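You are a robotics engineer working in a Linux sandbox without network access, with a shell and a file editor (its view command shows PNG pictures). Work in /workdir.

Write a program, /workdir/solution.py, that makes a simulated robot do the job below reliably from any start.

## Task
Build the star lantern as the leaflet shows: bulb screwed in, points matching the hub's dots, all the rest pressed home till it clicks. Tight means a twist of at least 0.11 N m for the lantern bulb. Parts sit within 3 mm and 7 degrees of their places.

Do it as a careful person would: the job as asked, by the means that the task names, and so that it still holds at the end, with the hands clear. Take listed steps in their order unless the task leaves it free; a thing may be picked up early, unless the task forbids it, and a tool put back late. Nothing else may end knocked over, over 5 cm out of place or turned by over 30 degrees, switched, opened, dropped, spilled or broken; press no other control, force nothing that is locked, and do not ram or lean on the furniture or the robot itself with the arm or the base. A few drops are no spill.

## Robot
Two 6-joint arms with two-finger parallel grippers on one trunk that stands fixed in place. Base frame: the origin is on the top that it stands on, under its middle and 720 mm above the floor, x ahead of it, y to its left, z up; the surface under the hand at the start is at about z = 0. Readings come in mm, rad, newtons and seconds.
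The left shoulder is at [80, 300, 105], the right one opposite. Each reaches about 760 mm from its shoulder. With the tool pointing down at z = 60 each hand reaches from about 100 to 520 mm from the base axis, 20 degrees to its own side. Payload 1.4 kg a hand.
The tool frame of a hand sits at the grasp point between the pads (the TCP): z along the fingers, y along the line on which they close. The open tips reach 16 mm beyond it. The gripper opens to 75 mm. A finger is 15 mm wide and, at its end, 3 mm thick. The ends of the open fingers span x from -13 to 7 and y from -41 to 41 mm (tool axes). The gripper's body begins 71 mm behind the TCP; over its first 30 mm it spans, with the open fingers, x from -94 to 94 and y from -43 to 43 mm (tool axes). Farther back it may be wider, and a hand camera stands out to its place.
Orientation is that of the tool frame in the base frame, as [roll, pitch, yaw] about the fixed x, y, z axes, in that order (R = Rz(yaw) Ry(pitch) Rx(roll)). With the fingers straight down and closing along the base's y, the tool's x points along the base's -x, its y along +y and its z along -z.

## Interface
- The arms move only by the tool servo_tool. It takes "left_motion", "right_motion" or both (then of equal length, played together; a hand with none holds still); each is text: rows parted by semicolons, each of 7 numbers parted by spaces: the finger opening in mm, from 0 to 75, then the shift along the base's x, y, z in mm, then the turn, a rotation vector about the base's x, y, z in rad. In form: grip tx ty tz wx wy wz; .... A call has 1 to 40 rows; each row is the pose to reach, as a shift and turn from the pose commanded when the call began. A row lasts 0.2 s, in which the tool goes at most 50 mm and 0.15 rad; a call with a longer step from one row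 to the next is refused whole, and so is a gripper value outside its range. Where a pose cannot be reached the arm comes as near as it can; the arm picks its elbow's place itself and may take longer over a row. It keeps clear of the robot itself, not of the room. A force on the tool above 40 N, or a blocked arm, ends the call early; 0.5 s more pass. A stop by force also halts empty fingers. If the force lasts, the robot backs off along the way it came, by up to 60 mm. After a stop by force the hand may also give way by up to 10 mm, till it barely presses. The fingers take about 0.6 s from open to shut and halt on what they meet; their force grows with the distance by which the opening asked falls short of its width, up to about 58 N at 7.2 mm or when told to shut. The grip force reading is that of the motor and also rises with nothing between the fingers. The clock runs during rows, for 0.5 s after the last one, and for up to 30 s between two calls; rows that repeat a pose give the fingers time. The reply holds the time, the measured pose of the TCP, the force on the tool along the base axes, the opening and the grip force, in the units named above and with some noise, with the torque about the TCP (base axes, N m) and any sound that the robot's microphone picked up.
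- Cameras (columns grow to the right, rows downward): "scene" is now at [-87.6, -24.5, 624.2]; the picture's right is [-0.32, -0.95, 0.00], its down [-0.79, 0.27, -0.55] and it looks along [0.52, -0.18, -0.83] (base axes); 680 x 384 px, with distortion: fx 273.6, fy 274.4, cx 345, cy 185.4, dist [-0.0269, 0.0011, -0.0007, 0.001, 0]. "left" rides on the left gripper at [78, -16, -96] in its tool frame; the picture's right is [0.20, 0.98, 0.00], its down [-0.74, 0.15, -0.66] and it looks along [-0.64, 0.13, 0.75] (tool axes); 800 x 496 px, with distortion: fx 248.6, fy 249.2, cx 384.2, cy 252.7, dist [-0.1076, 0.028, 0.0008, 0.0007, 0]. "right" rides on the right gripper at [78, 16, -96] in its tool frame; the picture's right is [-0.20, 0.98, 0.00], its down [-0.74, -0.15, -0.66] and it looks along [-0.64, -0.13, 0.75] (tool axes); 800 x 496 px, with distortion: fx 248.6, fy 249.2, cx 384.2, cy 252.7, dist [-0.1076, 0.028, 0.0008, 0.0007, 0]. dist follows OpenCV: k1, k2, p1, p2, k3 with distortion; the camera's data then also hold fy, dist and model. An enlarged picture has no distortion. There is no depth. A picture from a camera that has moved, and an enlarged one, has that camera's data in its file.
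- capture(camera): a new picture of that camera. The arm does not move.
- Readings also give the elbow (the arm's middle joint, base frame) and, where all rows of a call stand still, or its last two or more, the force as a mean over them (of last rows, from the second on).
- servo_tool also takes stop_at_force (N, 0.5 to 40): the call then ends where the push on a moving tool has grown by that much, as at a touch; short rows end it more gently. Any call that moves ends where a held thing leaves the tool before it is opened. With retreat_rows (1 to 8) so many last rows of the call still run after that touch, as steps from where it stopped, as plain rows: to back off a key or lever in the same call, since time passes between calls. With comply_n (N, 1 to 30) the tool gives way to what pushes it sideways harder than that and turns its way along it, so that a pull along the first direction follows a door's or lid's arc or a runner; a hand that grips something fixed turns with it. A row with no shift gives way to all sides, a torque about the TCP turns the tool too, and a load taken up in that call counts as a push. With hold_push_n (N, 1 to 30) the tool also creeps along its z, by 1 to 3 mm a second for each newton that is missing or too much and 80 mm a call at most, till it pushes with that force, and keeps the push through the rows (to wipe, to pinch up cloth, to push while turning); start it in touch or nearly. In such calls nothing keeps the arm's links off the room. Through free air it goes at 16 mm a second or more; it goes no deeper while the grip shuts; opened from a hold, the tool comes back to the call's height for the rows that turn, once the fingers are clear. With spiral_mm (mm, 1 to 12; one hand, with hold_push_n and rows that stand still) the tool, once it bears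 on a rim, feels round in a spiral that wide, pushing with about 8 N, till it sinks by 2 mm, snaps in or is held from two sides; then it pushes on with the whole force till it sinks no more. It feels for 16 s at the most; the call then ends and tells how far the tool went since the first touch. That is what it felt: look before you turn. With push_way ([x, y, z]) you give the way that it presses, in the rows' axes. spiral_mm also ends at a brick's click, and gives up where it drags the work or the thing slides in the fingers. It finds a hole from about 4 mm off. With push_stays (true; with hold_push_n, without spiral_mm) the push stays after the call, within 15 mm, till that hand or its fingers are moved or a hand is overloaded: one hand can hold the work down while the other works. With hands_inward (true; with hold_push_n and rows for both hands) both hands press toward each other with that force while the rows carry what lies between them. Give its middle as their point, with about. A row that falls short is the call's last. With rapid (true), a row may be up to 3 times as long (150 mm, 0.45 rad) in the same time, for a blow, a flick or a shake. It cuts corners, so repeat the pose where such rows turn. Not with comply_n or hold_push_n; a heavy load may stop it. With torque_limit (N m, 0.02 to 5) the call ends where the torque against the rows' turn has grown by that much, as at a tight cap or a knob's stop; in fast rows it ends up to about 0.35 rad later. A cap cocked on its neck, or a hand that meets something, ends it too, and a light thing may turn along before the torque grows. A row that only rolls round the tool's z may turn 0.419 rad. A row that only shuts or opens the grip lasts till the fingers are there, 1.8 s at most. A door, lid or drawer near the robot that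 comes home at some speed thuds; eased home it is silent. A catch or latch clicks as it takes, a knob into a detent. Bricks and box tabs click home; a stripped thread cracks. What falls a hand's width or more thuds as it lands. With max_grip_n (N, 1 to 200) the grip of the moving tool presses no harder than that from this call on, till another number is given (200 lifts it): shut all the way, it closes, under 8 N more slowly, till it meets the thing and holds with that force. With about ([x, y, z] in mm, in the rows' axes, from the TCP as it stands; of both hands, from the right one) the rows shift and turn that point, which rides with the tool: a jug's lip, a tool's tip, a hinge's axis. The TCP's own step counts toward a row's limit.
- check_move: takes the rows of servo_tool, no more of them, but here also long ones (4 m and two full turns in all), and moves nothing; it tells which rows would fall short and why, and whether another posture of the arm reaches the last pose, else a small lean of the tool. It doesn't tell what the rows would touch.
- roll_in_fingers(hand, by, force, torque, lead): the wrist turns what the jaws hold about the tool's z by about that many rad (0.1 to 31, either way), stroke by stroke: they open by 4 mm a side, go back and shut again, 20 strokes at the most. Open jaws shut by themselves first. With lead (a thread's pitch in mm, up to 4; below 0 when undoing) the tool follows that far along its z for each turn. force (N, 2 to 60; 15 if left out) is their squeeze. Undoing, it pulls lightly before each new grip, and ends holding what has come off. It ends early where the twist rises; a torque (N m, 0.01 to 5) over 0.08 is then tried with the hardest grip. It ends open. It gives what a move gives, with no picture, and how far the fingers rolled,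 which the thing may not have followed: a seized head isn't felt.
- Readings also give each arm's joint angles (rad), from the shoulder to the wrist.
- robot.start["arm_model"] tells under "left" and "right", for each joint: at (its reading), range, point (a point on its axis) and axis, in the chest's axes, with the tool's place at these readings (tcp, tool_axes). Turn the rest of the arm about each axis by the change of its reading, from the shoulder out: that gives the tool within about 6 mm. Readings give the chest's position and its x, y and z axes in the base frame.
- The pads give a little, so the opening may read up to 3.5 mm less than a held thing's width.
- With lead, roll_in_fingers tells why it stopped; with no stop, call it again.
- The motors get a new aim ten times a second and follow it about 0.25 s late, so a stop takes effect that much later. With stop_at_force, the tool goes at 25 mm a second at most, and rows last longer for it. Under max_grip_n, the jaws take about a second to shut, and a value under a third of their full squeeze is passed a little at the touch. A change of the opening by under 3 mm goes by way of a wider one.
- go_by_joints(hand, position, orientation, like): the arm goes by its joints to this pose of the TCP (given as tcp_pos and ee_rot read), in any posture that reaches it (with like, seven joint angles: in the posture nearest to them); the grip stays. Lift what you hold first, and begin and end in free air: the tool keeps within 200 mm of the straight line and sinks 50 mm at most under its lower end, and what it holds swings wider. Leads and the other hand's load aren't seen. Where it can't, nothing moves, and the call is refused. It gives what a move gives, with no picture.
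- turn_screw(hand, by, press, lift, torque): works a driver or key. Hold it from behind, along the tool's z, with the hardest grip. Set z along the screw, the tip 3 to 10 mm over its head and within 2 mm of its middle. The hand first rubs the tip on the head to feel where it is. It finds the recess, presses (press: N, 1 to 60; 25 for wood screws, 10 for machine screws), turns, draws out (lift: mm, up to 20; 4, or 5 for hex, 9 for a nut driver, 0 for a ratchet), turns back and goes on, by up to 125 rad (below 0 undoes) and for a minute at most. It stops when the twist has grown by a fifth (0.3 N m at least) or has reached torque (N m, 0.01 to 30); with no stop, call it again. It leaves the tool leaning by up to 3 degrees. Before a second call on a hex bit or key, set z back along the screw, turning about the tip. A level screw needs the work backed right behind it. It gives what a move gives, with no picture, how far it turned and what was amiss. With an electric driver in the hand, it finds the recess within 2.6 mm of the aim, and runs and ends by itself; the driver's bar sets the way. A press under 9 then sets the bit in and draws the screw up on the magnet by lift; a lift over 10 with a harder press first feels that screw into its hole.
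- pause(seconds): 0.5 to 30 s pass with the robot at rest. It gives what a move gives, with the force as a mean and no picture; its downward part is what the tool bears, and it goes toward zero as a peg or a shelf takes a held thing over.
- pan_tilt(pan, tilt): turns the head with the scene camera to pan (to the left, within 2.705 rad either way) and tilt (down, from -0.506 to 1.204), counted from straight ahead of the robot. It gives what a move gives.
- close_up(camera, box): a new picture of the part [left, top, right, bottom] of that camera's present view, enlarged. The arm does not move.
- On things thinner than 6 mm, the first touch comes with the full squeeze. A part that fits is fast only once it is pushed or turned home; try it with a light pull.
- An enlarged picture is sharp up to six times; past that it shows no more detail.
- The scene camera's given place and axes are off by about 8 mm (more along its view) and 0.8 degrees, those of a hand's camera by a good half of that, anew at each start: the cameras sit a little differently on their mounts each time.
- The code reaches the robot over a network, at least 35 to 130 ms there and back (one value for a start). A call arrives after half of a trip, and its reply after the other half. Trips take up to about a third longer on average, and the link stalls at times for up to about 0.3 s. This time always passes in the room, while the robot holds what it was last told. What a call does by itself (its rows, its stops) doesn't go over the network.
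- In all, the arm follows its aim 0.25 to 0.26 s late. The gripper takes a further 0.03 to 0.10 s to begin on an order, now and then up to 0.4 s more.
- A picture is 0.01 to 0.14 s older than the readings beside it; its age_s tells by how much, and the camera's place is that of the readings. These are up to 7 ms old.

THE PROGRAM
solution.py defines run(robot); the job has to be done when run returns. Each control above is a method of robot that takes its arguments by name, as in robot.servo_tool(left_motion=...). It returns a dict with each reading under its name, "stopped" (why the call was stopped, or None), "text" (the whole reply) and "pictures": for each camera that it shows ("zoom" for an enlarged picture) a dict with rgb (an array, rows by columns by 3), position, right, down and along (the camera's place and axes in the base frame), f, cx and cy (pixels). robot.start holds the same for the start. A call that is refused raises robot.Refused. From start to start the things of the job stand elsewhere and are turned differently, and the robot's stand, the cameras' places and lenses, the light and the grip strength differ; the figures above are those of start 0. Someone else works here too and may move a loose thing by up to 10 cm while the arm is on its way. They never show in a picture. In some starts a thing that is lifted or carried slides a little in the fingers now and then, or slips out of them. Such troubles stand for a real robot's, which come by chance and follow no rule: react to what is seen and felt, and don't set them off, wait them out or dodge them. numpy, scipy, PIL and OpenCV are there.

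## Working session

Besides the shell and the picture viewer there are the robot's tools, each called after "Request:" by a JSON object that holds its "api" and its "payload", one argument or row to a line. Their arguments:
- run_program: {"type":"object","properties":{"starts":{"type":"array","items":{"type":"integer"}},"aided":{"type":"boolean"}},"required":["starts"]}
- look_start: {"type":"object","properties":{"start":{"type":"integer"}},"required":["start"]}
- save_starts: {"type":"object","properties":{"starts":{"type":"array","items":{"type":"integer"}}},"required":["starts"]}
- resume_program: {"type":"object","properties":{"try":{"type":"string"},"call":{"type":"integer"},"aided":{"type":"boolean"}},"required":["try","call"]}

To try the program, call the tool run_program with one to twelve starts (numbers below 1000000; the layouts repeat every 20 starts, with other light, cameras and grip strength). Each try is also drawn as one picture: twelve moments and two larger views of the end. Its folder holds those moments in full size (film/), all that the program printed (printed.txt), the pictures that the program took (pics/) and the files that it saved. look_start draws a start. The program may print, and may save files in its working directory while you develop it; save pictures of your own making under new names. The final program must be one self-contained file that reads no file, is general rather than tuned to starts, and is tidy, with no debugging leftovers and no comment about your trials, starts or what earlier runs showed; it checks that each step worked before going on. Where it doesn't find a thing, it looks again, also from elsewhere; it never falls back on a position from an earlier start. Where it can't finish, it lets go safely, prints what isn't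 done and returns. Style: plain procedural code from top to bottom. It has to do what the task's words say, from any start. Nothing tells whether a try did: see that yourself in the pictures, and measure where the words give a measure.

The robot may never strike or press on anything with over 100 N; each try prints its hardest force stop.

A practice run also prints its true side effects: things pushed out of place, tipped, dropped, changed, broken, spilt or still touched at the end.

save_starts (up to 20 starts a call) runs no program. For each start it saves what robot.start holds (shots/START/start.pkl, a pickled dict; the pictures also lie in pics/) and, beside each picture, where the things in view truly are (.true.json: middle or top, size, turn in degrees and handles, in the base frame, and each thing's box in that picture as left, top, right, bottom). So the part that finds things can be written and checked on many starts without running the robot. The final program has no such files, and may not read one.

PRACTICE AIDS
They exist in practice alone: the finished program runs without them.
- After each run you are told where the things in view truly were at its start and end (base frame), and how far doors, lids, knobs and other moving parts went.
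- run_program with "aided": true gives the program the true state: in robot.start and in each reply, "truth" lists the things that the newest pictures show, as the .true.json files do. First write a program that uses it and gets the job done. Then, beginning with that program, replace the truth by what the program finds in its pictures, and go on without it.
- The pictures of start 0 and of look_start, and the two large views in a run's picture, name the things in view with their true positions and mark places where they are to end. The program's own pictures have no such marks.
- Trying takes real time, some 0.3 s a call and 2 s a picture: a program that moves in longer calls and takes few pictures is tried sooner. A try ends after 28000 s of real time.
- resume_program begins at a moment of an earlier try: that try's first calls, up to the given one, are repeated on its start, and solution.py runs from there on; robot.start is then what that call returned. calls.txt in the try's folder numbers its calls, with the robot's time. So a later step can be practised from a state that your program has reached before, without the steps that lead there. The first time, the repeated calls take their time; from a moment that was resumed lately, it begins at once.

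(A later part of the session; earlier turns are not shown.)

```bash
cd /workdir; ls; ls dev; wc -l dev/*.py
```

```text
dev
pics
runs
shots
solution.py
start0
T_hanging loop.pkl
T_lantern bulb.pkl
T_lantern dome.pkl
T_locking ring.pkl
T_red star point.pkl
T_short battery.pkl
T_tassel.pkl
T_yellow star point.pkl
a_geo.py
ana_fric.py
b_kit.py
c_vis.py
d_arm.py
dbg.py
e1.py
e2.py
e3.py
e4.py
e5.py
fit_arm.py
fit_fing.py
fit_hub.py
fit_parts.py
hubfit.pkl
mont.py
shapes.py
xlib.py
  140 dev/a_geo.py
   34 dev/ana_fric.py
  135 dev/b_kit.py
  184 dev/c_vis.py
  254 dev/d_arm.py
   54 dev/dbg.py
   21 dev/e1.py
   44 dev/e2.py
   28 dev/e3.py
   22 dev/e4.py
   17 dev/e5.py
   20 dev/fit_arm.py
   23 dev/fit_fing.py
    9 dev/fit_hub.py
   19 dev/fit_parts.py
   10 dev/mont.py
   56 dev/shapes.py
   60 dev/xlib.py
 1130 total
```

```bash
cd /workdir/dev; cat a_geo.py b_kit.py
```

```text
import math

import cv2
import numpy as np
from scipy.spatial.transform import Rotation

cv2.setNumThreads(1)


# ---------------------------------------------------------------- frames (4 x 4, mm and rad)

def frame(place=(0, 0, 0), turn=(0, 0, 0)):
    T = np.eye(4)
    T[:3, :3] = Rotation.from_rotvec(np.array(turn, float)).as_matrix()
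    T[:3, 3] = place
    return T


def shift(x=0.0, y=0.0, z=0.0):
    T = np.eye(4)
    T[:3, 3] = x, y, z
    return T


def spin(axis, degrees):
    i, j = {"x": (1, 2), "y": (2, 0), "z": (0, 1)}[axis]
    c, s = math.cos(math.radians(degrees)), math.sin(math.radians(degrees))
    T = np.eye(4)
    T[i, i], T[i, j], T[j, i], T[j, j] = c, -s, s, c
    return T


def inv(T):
    U = np.eye(4)
    U[:3, :3] = T[:3, :3].T
    U[:3, 3] = -T[:3, :3].T @ T[:3, 3]
    return U


def apply(T, points):
    return np.asarray(points, float) @ T[:3, :3].T + T[:3, 3]


def turn_of(T):
    return Rotation.from_matrix(T[:3, :3]).as_rotvec()


def norm(v):
    return float(np.linalg.norm(v))


def unit(v):
    return v / (np.linalg.norm(v, axis=-1, keepdims=True) + 1e-12)


def angle(a, b):
    return math.degrees(math.acos(np.clip(unit(np.asarray(a, float)) @ unit(np.asarray(b, float)), -1, 1)))


def yaw_of(T):
    return math.degrees(math.atan2(T[1, 0], T[0, 0]))


def wrap(degrees, period=360.0):
    return (degrees + period / 2) % period - period / 2


def turn_between(a, b):
    """The smallest turn, as a rotation vector, that takes direction a to direction b."""
    return unit(np.cross(a, b)) * math.radians(angle(a, b))


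def turned(T, turn, about):
    return frame(about, turn) @ shift(*-np.asarray(about, float)) @ T


# ---------------------------------------------------------------- meshes

ANY, WHITE, GOLD, RED, GREEN, PINK, BLUE, DARK, METAL, WOOD = range(10)


def loft(rings, colours, sharp=None):
    """Quads between rings of equal length. The rings run anticlockwise about the way in which the outer skin goes."""
    rings = np.array(rings, float)
    m, n = rings.shape[:2]
    index = np.arange(m * n).reshape(m, n)
    ahead = np.roll(index, -1, 1)
    quads = np.stack([index[:-1], ahead[:-1], ahead[1:], index[1:]], -1).reshape(-1, 4)
    face = np.arange((m - 1) * n).reshape(m - 1, n)
    across = np.stack([index[1:-1], ahead[1:-1], face[1:], face[:-1]], -1).reshape(-1, 4)
    along = np.stack([index[1:], index[:-1], face, np.roll(face, 1, 1)], -1).reshape(-1, 4)
    creases = np.isin(np.repeat(np.arange(1, m - 1), n), range(m) if sharp is None else sharp)
    return dict(points=rings.reshape(-1, 3), quads=quads, colour=np.repeat(np.broadcast_to(colours, m - 1), n),
                edges=np.vstack([across, along]), crease=np.r_[creases, np.full(len(along), n <= 6)])


def lathe(profile, colours, sharp=None, n=24, at=np.eye(4)):
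    a = np.arange(n) * 2 * np.pi / n
    return loft([apply(at, np.c_[r * np.cos(a), r * np.sin(a), np.full(n, z)]) for r, z in profile], colours, sharp)


def level(outline, z):
    return np.c_[outline, np.full(len(outline), z)]


def prism(outline, low, high, colour, sharp=None):
    middle = np.broadcast_to(np.mean(outline, 0), np.shape(outline))
    return loft([level(middle, low), level(outline, low), level(outline, high), level(middle, high)], colour, sharp)


def oblong(x0, x1, half):
    return np.array([[x0, -half], [x1, -half], [x1, half], [x0, half]], float)


def disc(x, y, z, r, colour, around):
    return lathe([(r + 0.3, z + 0.02), (r, z + 0.03), (0, z + 0.04)], [around, colour], n=12, at=shift(x, y))


def wire(a, b, r, colour):
    a, b = np.array(a, float), np.array(b, float)
    at = frame(a, turn_between([0, 0, 1], b - a))
    return lathe([(r, 0), (r, norm(b - a))], colour, n=8, at=at)


def moved(mesh, T):
    return dict(mesh, points=apply(T, mesh["points"]))


def join(*pieces):
    points, quads, edges, p, q = [], [], [], 0, 0
    for piece in pieces:
        points.append(piece["points"])
        quads.append(piece["quads"] + p)
        edges.append(piece["edges"] + [p, p, q, q])
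        p, q = p + len(piece["points"]), q + len(piece["quads"])
    return dict(points=np.vstack(points), quads=np.vstack(quads), edges=np.vstack(edges),
                colour=np.concatenate([piece["colour"] for piece in pieces]),
                crease=np.concatenate([piece["crease"] for piece in pieces]))


from a_geo import *
# ---------------------------------------------------------------- the kit
# The hub's frame lies under its middle on the board, x toward the red side. A point's frame lies under the middle of
# its broad end, x toward its tip. A tassel's and the loop's lie under the square hole, x away from the star.

BOARD_TOP = 9.0
SIDE_COLOURS = (RED, GOLD, GREEN, GREEN, GOLD)


def hub_mesh():
    corners = np.radians(36 + 72 * np.arange(5))
    pieces = [prism(61.8 * np.c_[np.cos(corners), np.sin(corners)], 0.7, 5, WHITE),
              lathe([(32, 5), (32, 19.6), (29, 19.6), (29, 5)], WHITE, n=32),
              lathe([(7, 5), (7, 18.3), (5.7, 18.3), (5.7, 5)], METAL, n=16)]
    for s in (-1, 1):
        pieces.append(lathe([(8.7, 5), (8.7, 14.9), (6.3, 14.9), (6.3, 5)], WHITE, n=20, at=shift(y=18.5 * s)))
        for k, colour in enumerate(SIDE_COLOURS):
            pieces.append(moved(disc(45, 22.5 * s, 5.3, 3.55, colour, WHITE), spin("z", 72 * k)))
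            pieces.append(lathe([(3, 5), (3, 11.9), (2, 12.8), (0, 12.8)], WHITE, [2], 10, spin("z", 72 * k) @ shift(41.5, 8 * s)))
    return join(*pieces)


def point_mesh(colour):
    rim = np.array([[0, -27], [14, -27], [74, -5], [74, 5], [14, 27], [0, 27]], float)
    apex, ridge = [14, 0, 25], [54, 0, 16]
    roof = loft([level(np.array([rim[0], rim[1], ridge[:2], rim[4], rim[5]]), 15.5), np.tile([14, 0, 24.5], (5, 1))], colour)
    roof["crease"][:] = False
    pieces = [prism(rim, 0.2, 15.5, colour, [1]), prism(oblong(-17.3, 0, 16), 5.3, 10.8, colour), roof]
    pieces += [disc(-9.3, y, 10.8, 3.3, DARK, colour) for y in (-8, 8)]
    pieces += [wire([*rim[k], 15.6], [*rim[k - 1], 15.6], 1, GOLD) for k in range(6)]
    pieces += [wire([*rim[k], 15.6], apex, 1, GOLD) for k in (0, 1, 4, 5)] + [wire(apex, ridge, 1, GOLD)]
    if colour != GOLD:
        pieces.append(prism(oblong(61.45, 66.55, 2.55), 15.5, 21.9, GOLD, [2]))
    return join(*pieces)


def eye_mesh():
    outer, inner = oblong(-6.85, 6.85, 6.85), oblong(-2.8, 2.8, 2.8)
    between = (outer + inner) / 2
    return loft([level(between, 0.4), level(outer, 0.4), level(outer, 9.5), level(inner, 9.5), level(inner, 0.4),
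                 level(between, 0.4)], GOLD)


TASSEL_AXIS = shift(z=-4.3) @ spin("y", 90)


def tassel_mesh():
    body = [(0, 14), (4, 14), (6.9, 16), (6.9, 23.3), (6.2, 23.3), (6.2, 26.8), (6, 26.8), (9.8, 37.9), (12.4, 65), (0, 65)]
    return join(eye_mesh(), prism(oblong(6.85, 17.8, 1.85), 1.2, 4.2, GOLD, []),
                lathe(body, [PINK] * 3 + [GOLD] * 3 + [PINK] * 3, [3, 6, 8], 16, TASSEL_AXIS))


def loop_mesh():
    hoop = [(10, 0.8), (12.1, 0.8), (12.1, 3.7), (8.4, 3.7), (8.4, 0.8), (10, 0.8)]
    return join(eye_mesh(), lathe(hoop, GOLD, at=shift(17.5)))


def finger_mesh(gap):
    """Both fingers in the tool's frame, up to where they meet the gripper's body."""
    pieces = []
    for s in (1, -1):
        rings = []
        for z, back, front, thick, inset in ((-58, -75, 8.5, 27, 3), (-40, -51, 8.4, 16.9, 1.6), (-12, -26.5, 7.6, 6.3, 0),
                                             (15, -6.2, 7, 2.2, 0), (16, -4.2, 5, 1.9, 0)):
            y = gap / 2 + inset
            section = np.array([[back, y], [front, y], [front, gap / 2 + thick], [back, y + 1.5]]) * [1, s]
            rings.append(level(section[::s], z))
        pieces.append(loft(rings + [np.tile(rings[-1].mean(0), (4, 1))], DARK))
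        pieces[-1]["crease"][:] = False
    return join(*pieces)


def board_mesh():
    """The board with the pins round the hub, the cups, the posts and the loop's stand, in the hub's frame."""
    pieces = [prism(oblong(-158, 162, 380), -BOARD_TOP, 0, DARK)]
    for k in range(5):
        pieces += [lathe([(3.1, 0), (3.1, 4.8), (0, 4.8)], WOOD, n=8, at=spin("z", 72 * k) @ shift(53.5, y)) for y in (-32, 32)]
    pieces += [lathe([(11, 0), (11, 12), (0, 12)], WOOD, n=12, at=shift(112, y)) for y in (-180, -240, -300)]
    pieces += [moved(prism(oblong(-6, 6, 6), 0, 21, WOOD), shift(-118, y)) for y in (-200, -265)]
    pieces += [moved(prism(oblong(-6, 6, 6), 0, 16, WOOD), shift(-118, -330)),
               moved(prism(oblong(-4, 4, 10), 0, 16, WOOD), shift(-92, -330))]
    return join(*pieces)


HUB, BOARD = hub_mesh(), board_mesh()
MESH = {
    "hub": HUB,
    "bulb": lathe([(0, 0), (2.9, 0), (5, 1.7), (5, 10), (6, 10), (9, 12), (9, 26), (7.5, 31), (4, 34), (0, 34)],
                  [METAL] * 3 + [WHITE] * 6, [3, 8]),
    "battery": lathe([(0, 0.4), (6, 0.4), (6, 19.3), (6, 28), (2.2, 28), (2.2, 29.4), (0, 29.4)], [BLUE] * 2 + [METAL] * 4, [2, 3]),
    "red point": point_mesh(RED),
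    "yellow point": point_mesh(GOLD),
    "green point": point_mesh(GREEN),
    "ring": lathe([(40, 0.6), (49.2, 0.6), (49.2, 2.4), (35.6, 2.4), (35.6, 19.4), (32.2, 19.4), (32.2, 0.6), (40, 0.6)],
                  GOLD, [2, 4, 5], 32),
    "dome": join(lathe([(0, 0), (39, 0), (39, 27.2), (36.9, 33.6), (27, 40), (16, 44), (0, 45)], WHITE, [], 32),
                 lathe([(8.7, 43), (8.7, 55.4), (4.7, 59.5), (0, 59.5)], RED, [], 16)),
    "tassel": tassel_mesh(),
    "loop": loop_mesh(),
}
MIDDLE = {kind: (mesh["points"].min(0) + mesh["points"].max(0)) / 2 for kind, mesh in MESH.items()}
RADIUS = {kind: np.linalg.norm(mesh["points"] - MIDDLE[kind], axis=1).max() for kind, mesh in MESH.items()}
ROUND = ("bulb", "battery", "ring", "dome")


def point_seat(side):
    return spin("z", 72 * side) @ shift(50.8)


# The leaflet's steps in their order, each with its seat in the hub's frame.
STEPS = [("bulb", shift(z=9)), ("battery", shift(0, -18.5, 5)), ("battery", shift(0, 18.5, 5)),
         ("red point", point_seat(0)), ("yellow point", point_seat(1)), ("yellow point", point_seat(4)),
         ("green point", point_seat(2)), ("green point", point_seat(3)), ("ring", shift(z=11)), ("dome", shift(z=14)),
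         ("tassel", point_seat(2) @ shift(64, 0, 16)), ("tassel", point_seat(3) @ shift(64, 0, 16)),
         ("loop", point_seat(0) @ shift(64, 0, 16))]


def resting(kind, attitude):
    """The pose of a part that lies so turned on the level z = 0, with its middle over the origin."""
    x, y, _ = apply(attitude, MIDDLE[kind])
    return shift(-x, -y, -apply(attitude, MESH[kind]["points"])[:, 2].min()) @ attitude


def ways_to_lie(kind):
    """The poses in which a part may be found, every 20 degrees round."""
    if kind == "tassel":
        attitudes = [spin("y", 8) @ spin("x", roll) for roll in (0, 70, -70, 180)] + [spin("y", 90)]
    elif kind in ("bulb", "battery"):
        attitudes = [np.eye(4), spin("y", 90)]
    else:
        attitudes = [np.eye(4)]
    return [resting(kind, spin("z", yaw) @ attitude) for attitude in attitudes
            for yaw in (range(0, 360, 20) if kind not in ROUND or attitude[2, 2] < 0.5 else [0])]
```

```bash
cd /workdir/dev; cat c_vis.py d_arm.py
```

```text
from a_geo import *
# ---------------------------------------------------------------- pictures

def ramp(v, zero, one):
    return np.clip((v - np.float32(zero)) / np.float32(one - zero), 0, 1)


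def colour_maps(rgb):
    """How well each pixel fits each colour of the kit, from 0 to 1."""
    hue, sat, val = cv2.split(cv2.cvtColor(cv2.GaussianBlur(rgb, (0, 0), 0.8), cv2.COLOR_RGB2HSV))
    hue = np.where(hue > 290, hue - 360, hue)
    lit = ramp(val, 10, 25)

    def band(a, b, c, d, pale, full):
        return ramp(hue, a, b) * ramp(hue, d, c) * ramp(sat, pale, full) * lit

    maps = np.ones((10,) + hue.shape, np.float32)
    maps[WHITE] = ramp(sat, 0.46, 0.36) * ramp(val, 70, 110)
    maps[GOLD] = band(26, 34, 56, 66, 0.58, 0.72)
    maps[RED] = band(-14, -8, 12, 22, 0.45, 0.62)
    maps[GREEN] = band(70, 95, 170, 190, 0.2, 0.4)
    maps[PINK] = band(-50, -38, -14, -8, 0.35, 0.5)
    maps[BLUE] = band(195, 210, 250, 270, 0.25, 0.45)
    maps[DARK] = ramp(val, 110, 60)
    maps[METAL] = ramp(sat, 0.7, 0.45)
    maps[WOOD] = band(12, 22, 38, 46, 0.25, 0.38) * ramp(sat, 0.74, 0.62)
    return maps


def make_view(picture):
    rgb = picture["rgb"].astype(np.float32)
    log = np.log(cv2.GaussianBlur(rgb, (0, 0), 0.9) + 14)
    grey = log.mean(2, keepdims=True)
    return dict(f=picture["f"], centre=np.array([picture["cx"], picture["cy"]]), rgb=picture["rgb"],
                size=np.array(rgb.shape[1::-1]), tone=2 * log - 1.3 * grey, maps=colour_maps(rgb))


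def pixels(view, points):
    """Pixels of points that are given in the camera's frame."""
    return view["centre"] + view["f"] * points[..., :2] / np.maximum(points[..., 2:], 5)


def facing(points, quads):
    corners = points[quads]
    normals = unit(np.cross(corners[:, 2] - corners[:, 0], corners[:, 3] - corners[:, 1]))
    return normals, np.einsum("ij,ij->i", normals, corners.mean(1)) < -1e-6


def hidden(spots, points, quads, margin):
    """Which spots lie behind one of the quads (all in the camera's frame)."""
    quads = quads[facing(points, quads)[1] & (points[quads, 2].min(1) > 5)]
    if not len(quads) or not len(spots):
        return np.zeros(len(spots), bool)
    flat, aim = points[:, :2] / np.maximum(points[:, 2:], 5), spots[:, :2] / spots[:, 2:]
    low, high = flat[quads].min(1), flat[quads].max(1)
    i, j = np.nonzero((aim[:, None, 0] >= low[:, 0]) & (aim[:, None, 0] <= high[:, 0]) &
                      (aim[:, None, 1] >= low[:, 1]) & (aim[:, None, 1] <= high[:, 1]))
    covered = np.zeros(len(spots), bool)
    for corners in ([0, 1, 2], [0, 2, 3]):
        tri = quads[j][:, corners]
        d = flat[tri] - aim[i, None]
        e = np.roll(d, -1, 1)
        w = np.roll(d[..., 0] * e[..., 1] - d[..., 1] * e[..., 0], -1, 1)
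        total = w.sum(1)
        inside = (w <= 0).all(1) & (total < -1e-12)
        depth = total[inside] / (w[inside] / points[tri[inside], 2]).sum(1)
        covered[i[inside][depth < spots[i[inside], 2] - margin]] = True
    return covered


def outline(view, mesh, T, covers=(), count=420):
    """Spots on the visible edges of a mesh at T (camera frame), with their normals in the picture and the colours
    to be expected on either side."""
    points = apply(T, mesh["points"])
    normals, front = facing(points, mesh["quads"])
    a, b, left, right = mesh["edges"].T
    colour = mesh["colour"]
    bent = np.einsum("ij,ij->i", normals[left], normals[right]) < 0.87
    rim = front[left] != front[right]
    sight = -unit(points[a])
    open_ = np.minimum(np.einsum("ij,ij->i", normals[left], sight), np.einsum("ij,ij->i", normals[right], sight)) > 0.1
    crease = open_ & mesh["crease"] & (bent | (colour[left] != colour[right]))
    real = np.abs(normals).sum(1) > 0.5
    used = np.flatnonzero((rim | crease) & real[left] & real[right] & (np.minimum(points[a, 2], points[b, 2]) > 10))
    span = pixels(view, points[b[used]]) - pixels(view, points[a[used]])
    ends = np.cumsum(np.linalg.norm(span, axis=1))
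    marks = np.arange(1.0, ends[-1], max(3.0, ends[-1] / (1.5 * count))) if len(used) else np.zeros(0)
    k = np.searchsorted(ends, marks)
    edge, part = used[k], 1 - (ends[k] - marks) / np.linalg.norm(span[k], axis=1)
    spots = points[a[edge]] * (1 - part[:, None]) + points[b[edge]] * part[:, None]
    normal = unit(span[k]) @ [[0, -1], [1, 0]]
    inner, outer = np.where(front[left[edge]], colour[left[edge]], ANY), np.where(front[right[edge]], colour[right[edge]], ANY)
    flip = ~front[left[edge]]
    inner, outer, normal[flip] = np.where(flip, outer, inner), np.where(flip, ANY, outer), -normal[flip]
    place = pixels(view, spots)
    keep = ((place > 3) & (place < view["size"] - 4)).all(1)
    aside = np.c_[normal, np.zeros(len(spots))] * spots[:, 2:] / view["f"]
    keep[keep] = ~hidden((spots - aside * rim[edge, None])[keep], points, mesh["quads"], 0.6)
    for other, U in covers:
        for side in (-4, 4):
            keep[keep] = ~hidden((spots + side * aside)[keep], apply(U, other["points"]), other["quads"], 0.0)
    return dict(spots=apply(inv(T), spots[keep]), normal=normal[keep], inner=inner[keep], outer=outer[keep],
                edge=edge[keep], part=part[keep], share=keep.mean() if len(keep) else 0.0)


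def read_at(image, places):
    places = places.astype(np.float32)
    return cv2.remap(image, places[..., 0], places[..., 1], cv2.INTER_LINEAR, borderMode=cv2.BORDER_REPLICATE)


def edge_candidates(view, line, T, reach):
    """Along each spot's normal: where the picture has edges, and how well their colours fit."""
    place, normal = pixels(view, apply(T, line["spots"])), line["normal"]
    steps = np.arange(-reach - 3, reach + 4)
    path = place[:, None] + steps[None, :, None] * normal[:, None]
    side = (normal @ [[0, 1], [-1, 0]])[:, None] * 1.5
    tone = (read_at(view["tone"], path) + read_at(view["tone"], path + side) + read_at(view["tone"], path - side)) / 3
    slope = np.linalg.norm(tone[:, 2:] - tone[:, :-2], axis=2)
    before, here, after = slope[:, 1:-3], slope[:, 2:-2], slope[:, 3:-1]
    offset = steps[3:-3] + np.clip(0.5 * (before - after) / np.minimum(before - 2 * here + after, -1e-6), -0.5, 0.5)
    fit = np.ones(here.shape, np.float32)
    for colour in np.unique(np.r_[line["inner"], line["outer"]]):
        rows = (line["inner"] == colour) | (line["outer"] == colour)
        if colour != ANY:
            seen = read_at(view["maps"][colour], path[rows])
            inside, outside = np.maximum(seen[:, 6:], seen[:, 5:-1]), np.maximum(seen[:, :-6], seen[:, 1:-5])
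            is_in, is_out = (line["inner"][rows] == colour)[:, None], (line["outer"][rows] == colour)[:, None]
            fit[rows] *= np.where(is_in, 0.08 + 0.92 * inside, 1) * np.where(is_out, 0.08 + 0.92 * outside, 1)
            if colour not in (DARK, METAL):
                fit[rows] *= np.where(is_in & ~is_out, 1 - 0.5 * seen[:, :-6], 1)
    worth = np.where((here > before) & (here >= after), ramp(here, 0.012, 0.09) * (0.7 + 0.3 * ramp(here, 0.1, 0.4)), 0)
    return place, offset, worth * fit


def pick_edges(offset, worth, now, width):
    score = worth * np.exp(-0.5 * ((offset - now[:, None]) / width) ** 2)
    rows, best = np.arange(len(now)), score.argmax(1)
    return offset[rows, best] - now, score[rows, best]


def fit_pose(view, mesh, T, stiff=None, reaches=(14, 7, 4), covers=(), prior=None):
    """Moves T (camera frame) till the mesh's edges lie on the picture's. stiff is the information matrix that ties
    it to the prior, for a shift and turn in the prior's axes. Gives the pose, the share of edges found and the
    information matrix of the picture alone."""
    prior = T if prior is None else prior
    stiff = spread(30, 20) if stiff is None else stiff
    quality, known = 0.0, np.zeros((6, 6))
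    for reach in reaches:
        line = outline(view, mesh, T, covers)
        if len(line["spots"]) < 12:
            return T, 0.0, np.zeros((6, 6))
        place, offset, worth = edge_candidates(view, line, T, reach)
        for width in np.geomspace(0.7 * reach, max(1.0, 0.22 * reach), 5):
            points = apply(T, line["spots"])
            miss, weight = pick_edges(offset, worth, ((pixels(view, points) - place) * line["normal"]).sum(1), width)
            pull = np.c_[line["normal"], -(line["normal"] * points[:, :2]).sum(1) / points[:, 2]] * view["f"] / points[:, 2:]
            pull = pull @ T[:3, :3]
            J = np.c_[pull, np.cross(line["spots"], pull)]
            weight = weight * min(1.0, 60 / len(weight)) / max(1.0, 0.5 * width) ** 2
            known = J.T @ (J * weight[:, None])
            off = inv(prior) @ T
            step = np.linalg.solve(known + stiff, J.T @ (weight * miss) - stiff @ np.r_[off[:3, 3], turn_of(off)])
            T = T @ frame(step[:3], step[3:])
        now = ((pixels(view, apply(T, line["spots"])) - place) * line["normal"]).sum(1)
        quality = float(pick_edges(offset, worth, now, 1.6)[1].mean())
    return T, quality, known


def spread(mm, degrees):
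    return np.diag(1 / np.r_[np.broadcast_to(mm, 3), np.radians(np.broadcast_to(degrees, 3))] ** 2)


def paint(view, mesh, T, scale, canvas=None):
    """The mesh at T (camera frame) as a picture of colour numbers."""
    if canvas is None:
        canvas = np.zeros(np.round(view["size"][::-1] * scale).astype(int), np.uint8)
    points = apply(T, mesh["points"])
    shown = np.flatnonzero(facing(points, mesh["quads"])[1] & (points[mesh["quads"], 2].min(1) > 5))
    corners = np.round(((pixels(view, points) + 0.5) * scale - 0.5) * 8).astype(np.int32)[mesh["quads"]]
    for i in shown[np.argsort(-points[mesh["quads"][shown], 2].mean(1))]:
        cv2.fillConvexPoly(canvas, corners[i], int(mesh["colour"][i]), shift=3)
    return canvas


from b_kit import *
from c_vis import *
# ---------------------------------------------------------------- the arms

HANDS = ("left", "right")
MIRROR = {"left": -1, "right": 1}
LOWEST = np.array([-2.0, -1.0, 0.55, -1.535, 0.3, -2.059])
HIGHEST = np.array([2.0, 2.059, 3.0, 1.535, 2.84, 2.059])
UPPER_ARM, FOREARM, WRIST_LINK, ELBOW_BEND = 264.0, 252.24, 74.1, 0.2402
WRIST_TO_TOOL = np.array([44.0, 0.0, 166.2])
FRICTION_LAG = np.array([4.0, 13.0, 8.0, 8.0, 7.5, 5.0]) * 1e-3
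DOWN = np.diag([-1.0, 1.0, -1.0, 1.0])


def shoulder(hand):
    return np.array([60.0, -300.0 * MIRROR[hand], 105.1])


def tool_at(hand, q):
    pitch = q[1] + q[2] + q[3]
    bends = np.array([q[1], q[1] + q[2] - ELBOW_BEND, pitch])
    links = np.array([UPPER_ARM, FOREARM, WRIST_LINK])
    q = np.degrees(q)
    return (shift(*shoulder(hand)) @ spin("z", q[0]) @ shift(20 + links @ np.sin(bends), 0, links @ np.cos(bends)) @
            spin("y", math.degrees(pitch)) @ spin("x", MIRROR[hand] * (q[4] - 90)) @ spin("z", MIRROR[hand] * q[5]) @
            shift(*WRIST_TO_TOOL))


def joints_for(hand, T):
    """The joint angles that put the tool at T, or None beyond the arm's length."""
    x, y, z = T[:3, 3] - T[:3, :3] @ WRIST_TO_TOOL - shoulder(hand)
    swing = math.atan2(y, x)
    M = spin("z", -math.degrees(swing)) @ T
    pitch = math.atan2(M[0, 2], M[2, 2]) % (2 * math.pi)
    out, up = math.hypot(x, y) - 20 - WRIST_LINK * math.sin(pitch), z - WRIST_LINK * math.cos(pitch)
    cosine = (out * out + up * up - UPPER_ARM ** 2 - FOREARM ** 2) / (2 * UPPER_ARM * FOREARM)
    if abs(cosine) > 1:
        return None
    elbow = math.acos(cosine)
    lift = math.atan2(out, up) - math.atan2(FOREARM * math.sin(elbow), UPPER_ARM + FOREARM * math.cos(elbow))
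    return np.array([swing, lift, elbow + ELBOW_BEND, pitch - lift - elbow - ELBOW_BEND,
                     math.pi / 2 - MIRROR[hand] * math.asin(np.clip(M[1, 2], -1, 1)), MIRROR[hand] * math.atan2(M[1, 0], M[1, 1])])


def joint_room(q):
    return -1.0 if q is None else float(min((q - LOWEST).min(), (HIGHEST - q).min()))


def jacobian(hand, q, point):
    """How a point that rides with the tool (tool's frame) shifts, and the tool turns, per rad of each joint."""
    T = tool_at(hand, q)
    columns = []
    for step in np.eye(6) * 1e-5:
        U = tool_at(hand, q + step)
        W = U[:3, :3] @ T[:3, :3].T
        columns.append(np.r_[apply(U, point) - apply(T, point), W[2, 1], W[0, 2], W[1, 0]] / 1e-5)
    return np.array(columns).T


# ---------------------------------------------------------------- calibration
# One vector holds what differs from the readings: for each arm its joints' offsets, their sag under weight and its
# camera's seat; the scene camera's seat; and the hub's x, y and yaw. Every sight of the hub refines it.

OFFSET = {"left": slice(0, 6), "right": slice(16, 22)}
SAG = {"left": slice(6, 10), "right": slice(22, 26)}
SEAT = {"left": slice(10, 16), "right": slice(26, 32), "scene": slice(32, 38)}
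HUB_PLACE = slice(38, 41)


def first_doubts():
    arm = np.r_[np.radians([1.5, 2, 2, 3, 3, 3]), np.radians([1, 1, 1.5, 1.5]), 5, 5, 6, np.radians([0.5] * 3)]
    return np.diag(np.r_[arm, arm, 6, 6, 10, np.radians([0.7] * 3), 30, 30, 0.1] ** 2)


def joint_errors(hand, q, cal):
    forearm = math.sin(q[1] + q[2] - ELBOW_BEND)
    pitch = math.sin(q[1] + q[2] + q[3])
    levers = np.array([math.sin(q[1]) + 0.7 * forearm + 0.3 * pitch, forearm + 0.4 * pitch, pitch, math.cos(q[4])])
    return cal[OFFSET[hand]] + np.r_[0, cal[SAG[hand]] * levers * [1, 1, 1, -1], 0]


def true_tool(hand, q, cal):
    return tool_at(hand, q + joint_errors(hand, q, cal))


def true_joints(hand, T, cal):
    """The readings at which the tool truly is at T."""
    q = joints_for(hand, T)
    return None if q is None else q - joint_errors(hand, q - cal[OFFSET[hand]], cal)


def hub_pose(cal):
    x, y, yaw = cal[HUB_PLACE]
    return shift(x, y, BOARD_TOP) @ spin("z", math.degrees(yaw))


def camera_pose(view, cal):
    seat = frame(cal[SEAT[view["camera"]]][:3], cal[SEAT[view["camera"]]][3:])
    if view["camera"] == "scene":
        return view["given"] @ seat
    return true_tool(view["camera"], view["joints"], cal) @ view["mount"] @ seat


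def learn(job, view, expected, seen, known, play):
    """Refines the calibration by a pose that was seen in a view. expected gives that pose for a calibration, known is
    the picture's information, and play tells whether the joints' backlash lies in between."""
    def miss(cal):
        off = inv(seen) @ expected(cal)
        return np.r_[off[:3, 3], turn_of(off)]

    cal = job["cal"]
    for _ in range(2):
        here = miss(cal)
        J = np.array([(miss(cal + step) - here) / 1e-5 for step in np.eye(len(cal)) * 1e-5]).T
        noise = np.linalg.inv(known + spread(50, 30)) + np.linalg.inv(spread(0.3, 0.1))
        if play:
            noise += J[:, OFFSET[view["camera"]]] @ J[:, OFFSET[view["camera"]]].T * 0.003 ** 2
        gain = job["doubts"] @ J.T @ np.linalg.inv(J @ job["doubts"] @ J.T + noise)
        cal = job["cal"] - gain @ (here + J @ (job["cal"] - cal))
    job["cal"], job["doubts"] = cal, job["doubts"] - gain @ J @ job["doubts"]
    view["pose"] = camera_pose(view, cal)


def learn_from_hub(job, view, seen, known):
    learn(job, view, lambda cal: inv(camera_pose(view, cal)) @ hub_pose(cal), seen, known, view["camera"] != "scene")


# ---------------------------------------------------------------- moving

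def read_pose(reading, hand):
    T = shift(*reading[hand + "_tcp_pos"])
    T[:3, :3] = Rotation.from_euler("xyz", reading[hand + "_ee_rot"]).as_matrix()
    return T


def joints(job, hand):
    return joints_for(hand, read_pose(job["reading"], hand))


def tool(job, hand):
    return true_tool(hand, joints(job, hand), job["cal"])


def gap(job, hand):
    return job["reading"][hand + "_finger_gap"]


def take_reading(job, reading):
    job["reading"] = reading
    job["clicks"] += "click" in reading["text"].split("head pan")[0].lower().replace("clicks", "click")
    dbg_reading(job, reading)
    return reading


def play_rows(job, hand, aims, grip=None, **options):
    """Commands a row of joint aims. The commanded pose is kept as its lead over the readings."""
    arm = job[hand]
    grips = np.broadcast_to(np.clip(arm["grip"] if grip is None else grip, 0, 75), len(aims))
    before = joints(job, hand)
    origin = tool_at(hand, before + arm["lead"])
    rows = []
    for aim, opening in zip(aims, grips):
        T = tool_at(hand, aim)
        rows.append(" ".join("%.4f" % v for v in (opening, *(T[:3, 3] - origin[:3, 3]), *turn_of(T @ inv(origin)))))
    reading = take_reading(job, job["robot"].servo_tool(**{hand + "_motion": ";".join(rows)}, **options))
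    arm["grip"] = float(grips[-1])
    arm["lead"] = np.zeros(6) if reading["stopped"] else aims[-1] - joints(job, hand)
    return reading


def glide(job, hand, path, grip=None, mm=45.0, rad=0.13, ease=True, **options):
    """Moves through free air along a path of joint angles, each joint led by what its friction holds it back."""
    arm = job[hand]
    start = joints(job, hand)
    fine = np.vstack([np.linspace(a, b, 2 + int(np.abs(b - a).max() / 0.02))[1:] for a, b in zip([start, *path], path)])
    leads, lead, last = [], arm["lead"], start
    for q in fine:
        lead = np.where(np.abs(q - last) > 2e-4 + 0.04 * np.abs(q - last).max(), np.sign(q - last) * FRICTION_LAG, lead)
        leads.append(lead)
        last = q
    aims = np.vstack([start + arm["lead"], fine + leads])
    poses = np.array([tool_at(hand, q) for q in aims])
    turns = np.arccos(np.clip((np.einsum("ijk,ijk->i", poses[1:, :3, :3], poses[:-1, :3, :3]) - 1) / 2, -1, 1))
    clock = np.r_[0, np.cumsum(np.maximum(np.linalg.norm(np.diff(poses[:, :3, 3], axis=0), axis=1) / mm, turns / rad) + 1e-9)]
    ticks = np.linspace(0, clock[-1], 1 + math.ceil(clock[-1]))[1:]
    if ease and clock[-1] > 0.5:
        ticks = np.r_[ticks[:-1], clock[-1] - 0.25 * ticks[0], clock[-1]]
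    rows = np.array([np.interp(ticks, clock, aims[:, j]) for j in range(6)]).T
    for piece in np.array_split(rows, math.ceil(len(rows) * max(rad / 2.8, 1 / 40))):
        if play_rows(job, hand, piece, grip, **options)["stopped"]:
            return False
    went = joints(job, hand) - start
    trust = np.where(np.abs(went) > 0.06, 0.6, 0.2 * (np.abs(went) > 0.003))
    arm["lead"] = np.clip(arm["lead"] + trust * (leads[-1] - arm["lead"]), -2.5 * FRICTION_LAG, 2.5 * FRICTION_LAG)
    return True


def line_to(job, hand, T):
    """Joint angles along the straight way from the tool's true pose to T; None if the arm can't follow it."""
    now = tool(job, hand)
    way, turn = T[:3, 3] - now[:3, 3], turn_of(T @ inv(now))
    path = [true_joints(hand, shift(*way * k) @ turned(now, turn * k, now[:3, 3]), job["cal"])
            for k in np.linspace(0, 1, 2 + int(norm(way) / 15 + norm(turn) / 0.1))[1:]]
    return None if any(q is None for q in path) else [np.clip(q, LOWEST + 0.02, HIGHEST - 0.02) for q in path]


def set_grip(job, hand, opening, rows=1, **options):
    return play_rows(job, hand, [joints(job, hand) + job[hand]["lead"]] * rows, opening, **options)


# ---------------------------------------------------------------- looking

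def given_pose(picture):
    pose = np.eye(4)
    pose[:3] = np.c_[picture["right"], picture["down"], picture["along"], picture["position"]]
    return frame(pose[:3, 3], turn_of(pose))


def camera_now(job, camera):
    """A view without a picture: where the camera is at present."""
    view = dict(camera=camera, given=job["scene_pose"])
    if camera != "scene":
        view.update(joints=joints(job, camera), mount=job[camera]["mount"])
    view["pose"] = camera_pose(view, job["cal"])
    return view


def look(job, camera, points, margin):
    """An enlarged view that holds the points (base frame) with a margin in mm; None if they are out of sight."""
    lens = job["robot"].start["pictures"][camera]
    view = camera_now(job, camera)
    local = apply(inv(view["pose"]), np.reshape(points, (-1, 3)))
    local = local[local[:, 2] > 15]
    if not len(local):
        return None
    flat = local[:, :2] / local[:, 2:]
    flat = np.vstack([flat + s * margin / local[:, 2:] for s in (-1, 1)])
    r2 = np.minimum((flat ** 2).sum(1, keepdims=True), 3)
    place = flat * (1 + lens["dist"][0] * r2 + lens["dist"][1] * r2 ** 2) * lens["f"] + [lens["cx"], lens["cy"]]
    size = np.array(lens["rgb"].shape[1::-1])
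    low, high = np.maximum(place.min(0), 0), np.minimum(place.max(0), size)
    if (high - low < 8).any():
        return None
    half = np.maximum(high - low, size / 6) / 2
    middle = np.clip((low + high) / 2, half, size - half)
    box = [int(v) for v in (*np.ceil(middle - half), *np.floor(middle + half))]
    picture = job["robot"].close_up(camera=camera, box=box)["pictures"]["zoom"]
    if camera == "scene":
        job["scene_pose"] = view["given"] = given_pose(picture)
    view.update(make_view(picture), pose=camera_pose(view, job["cal"]))
    dbg_view(job, view, picture)
    return view
```

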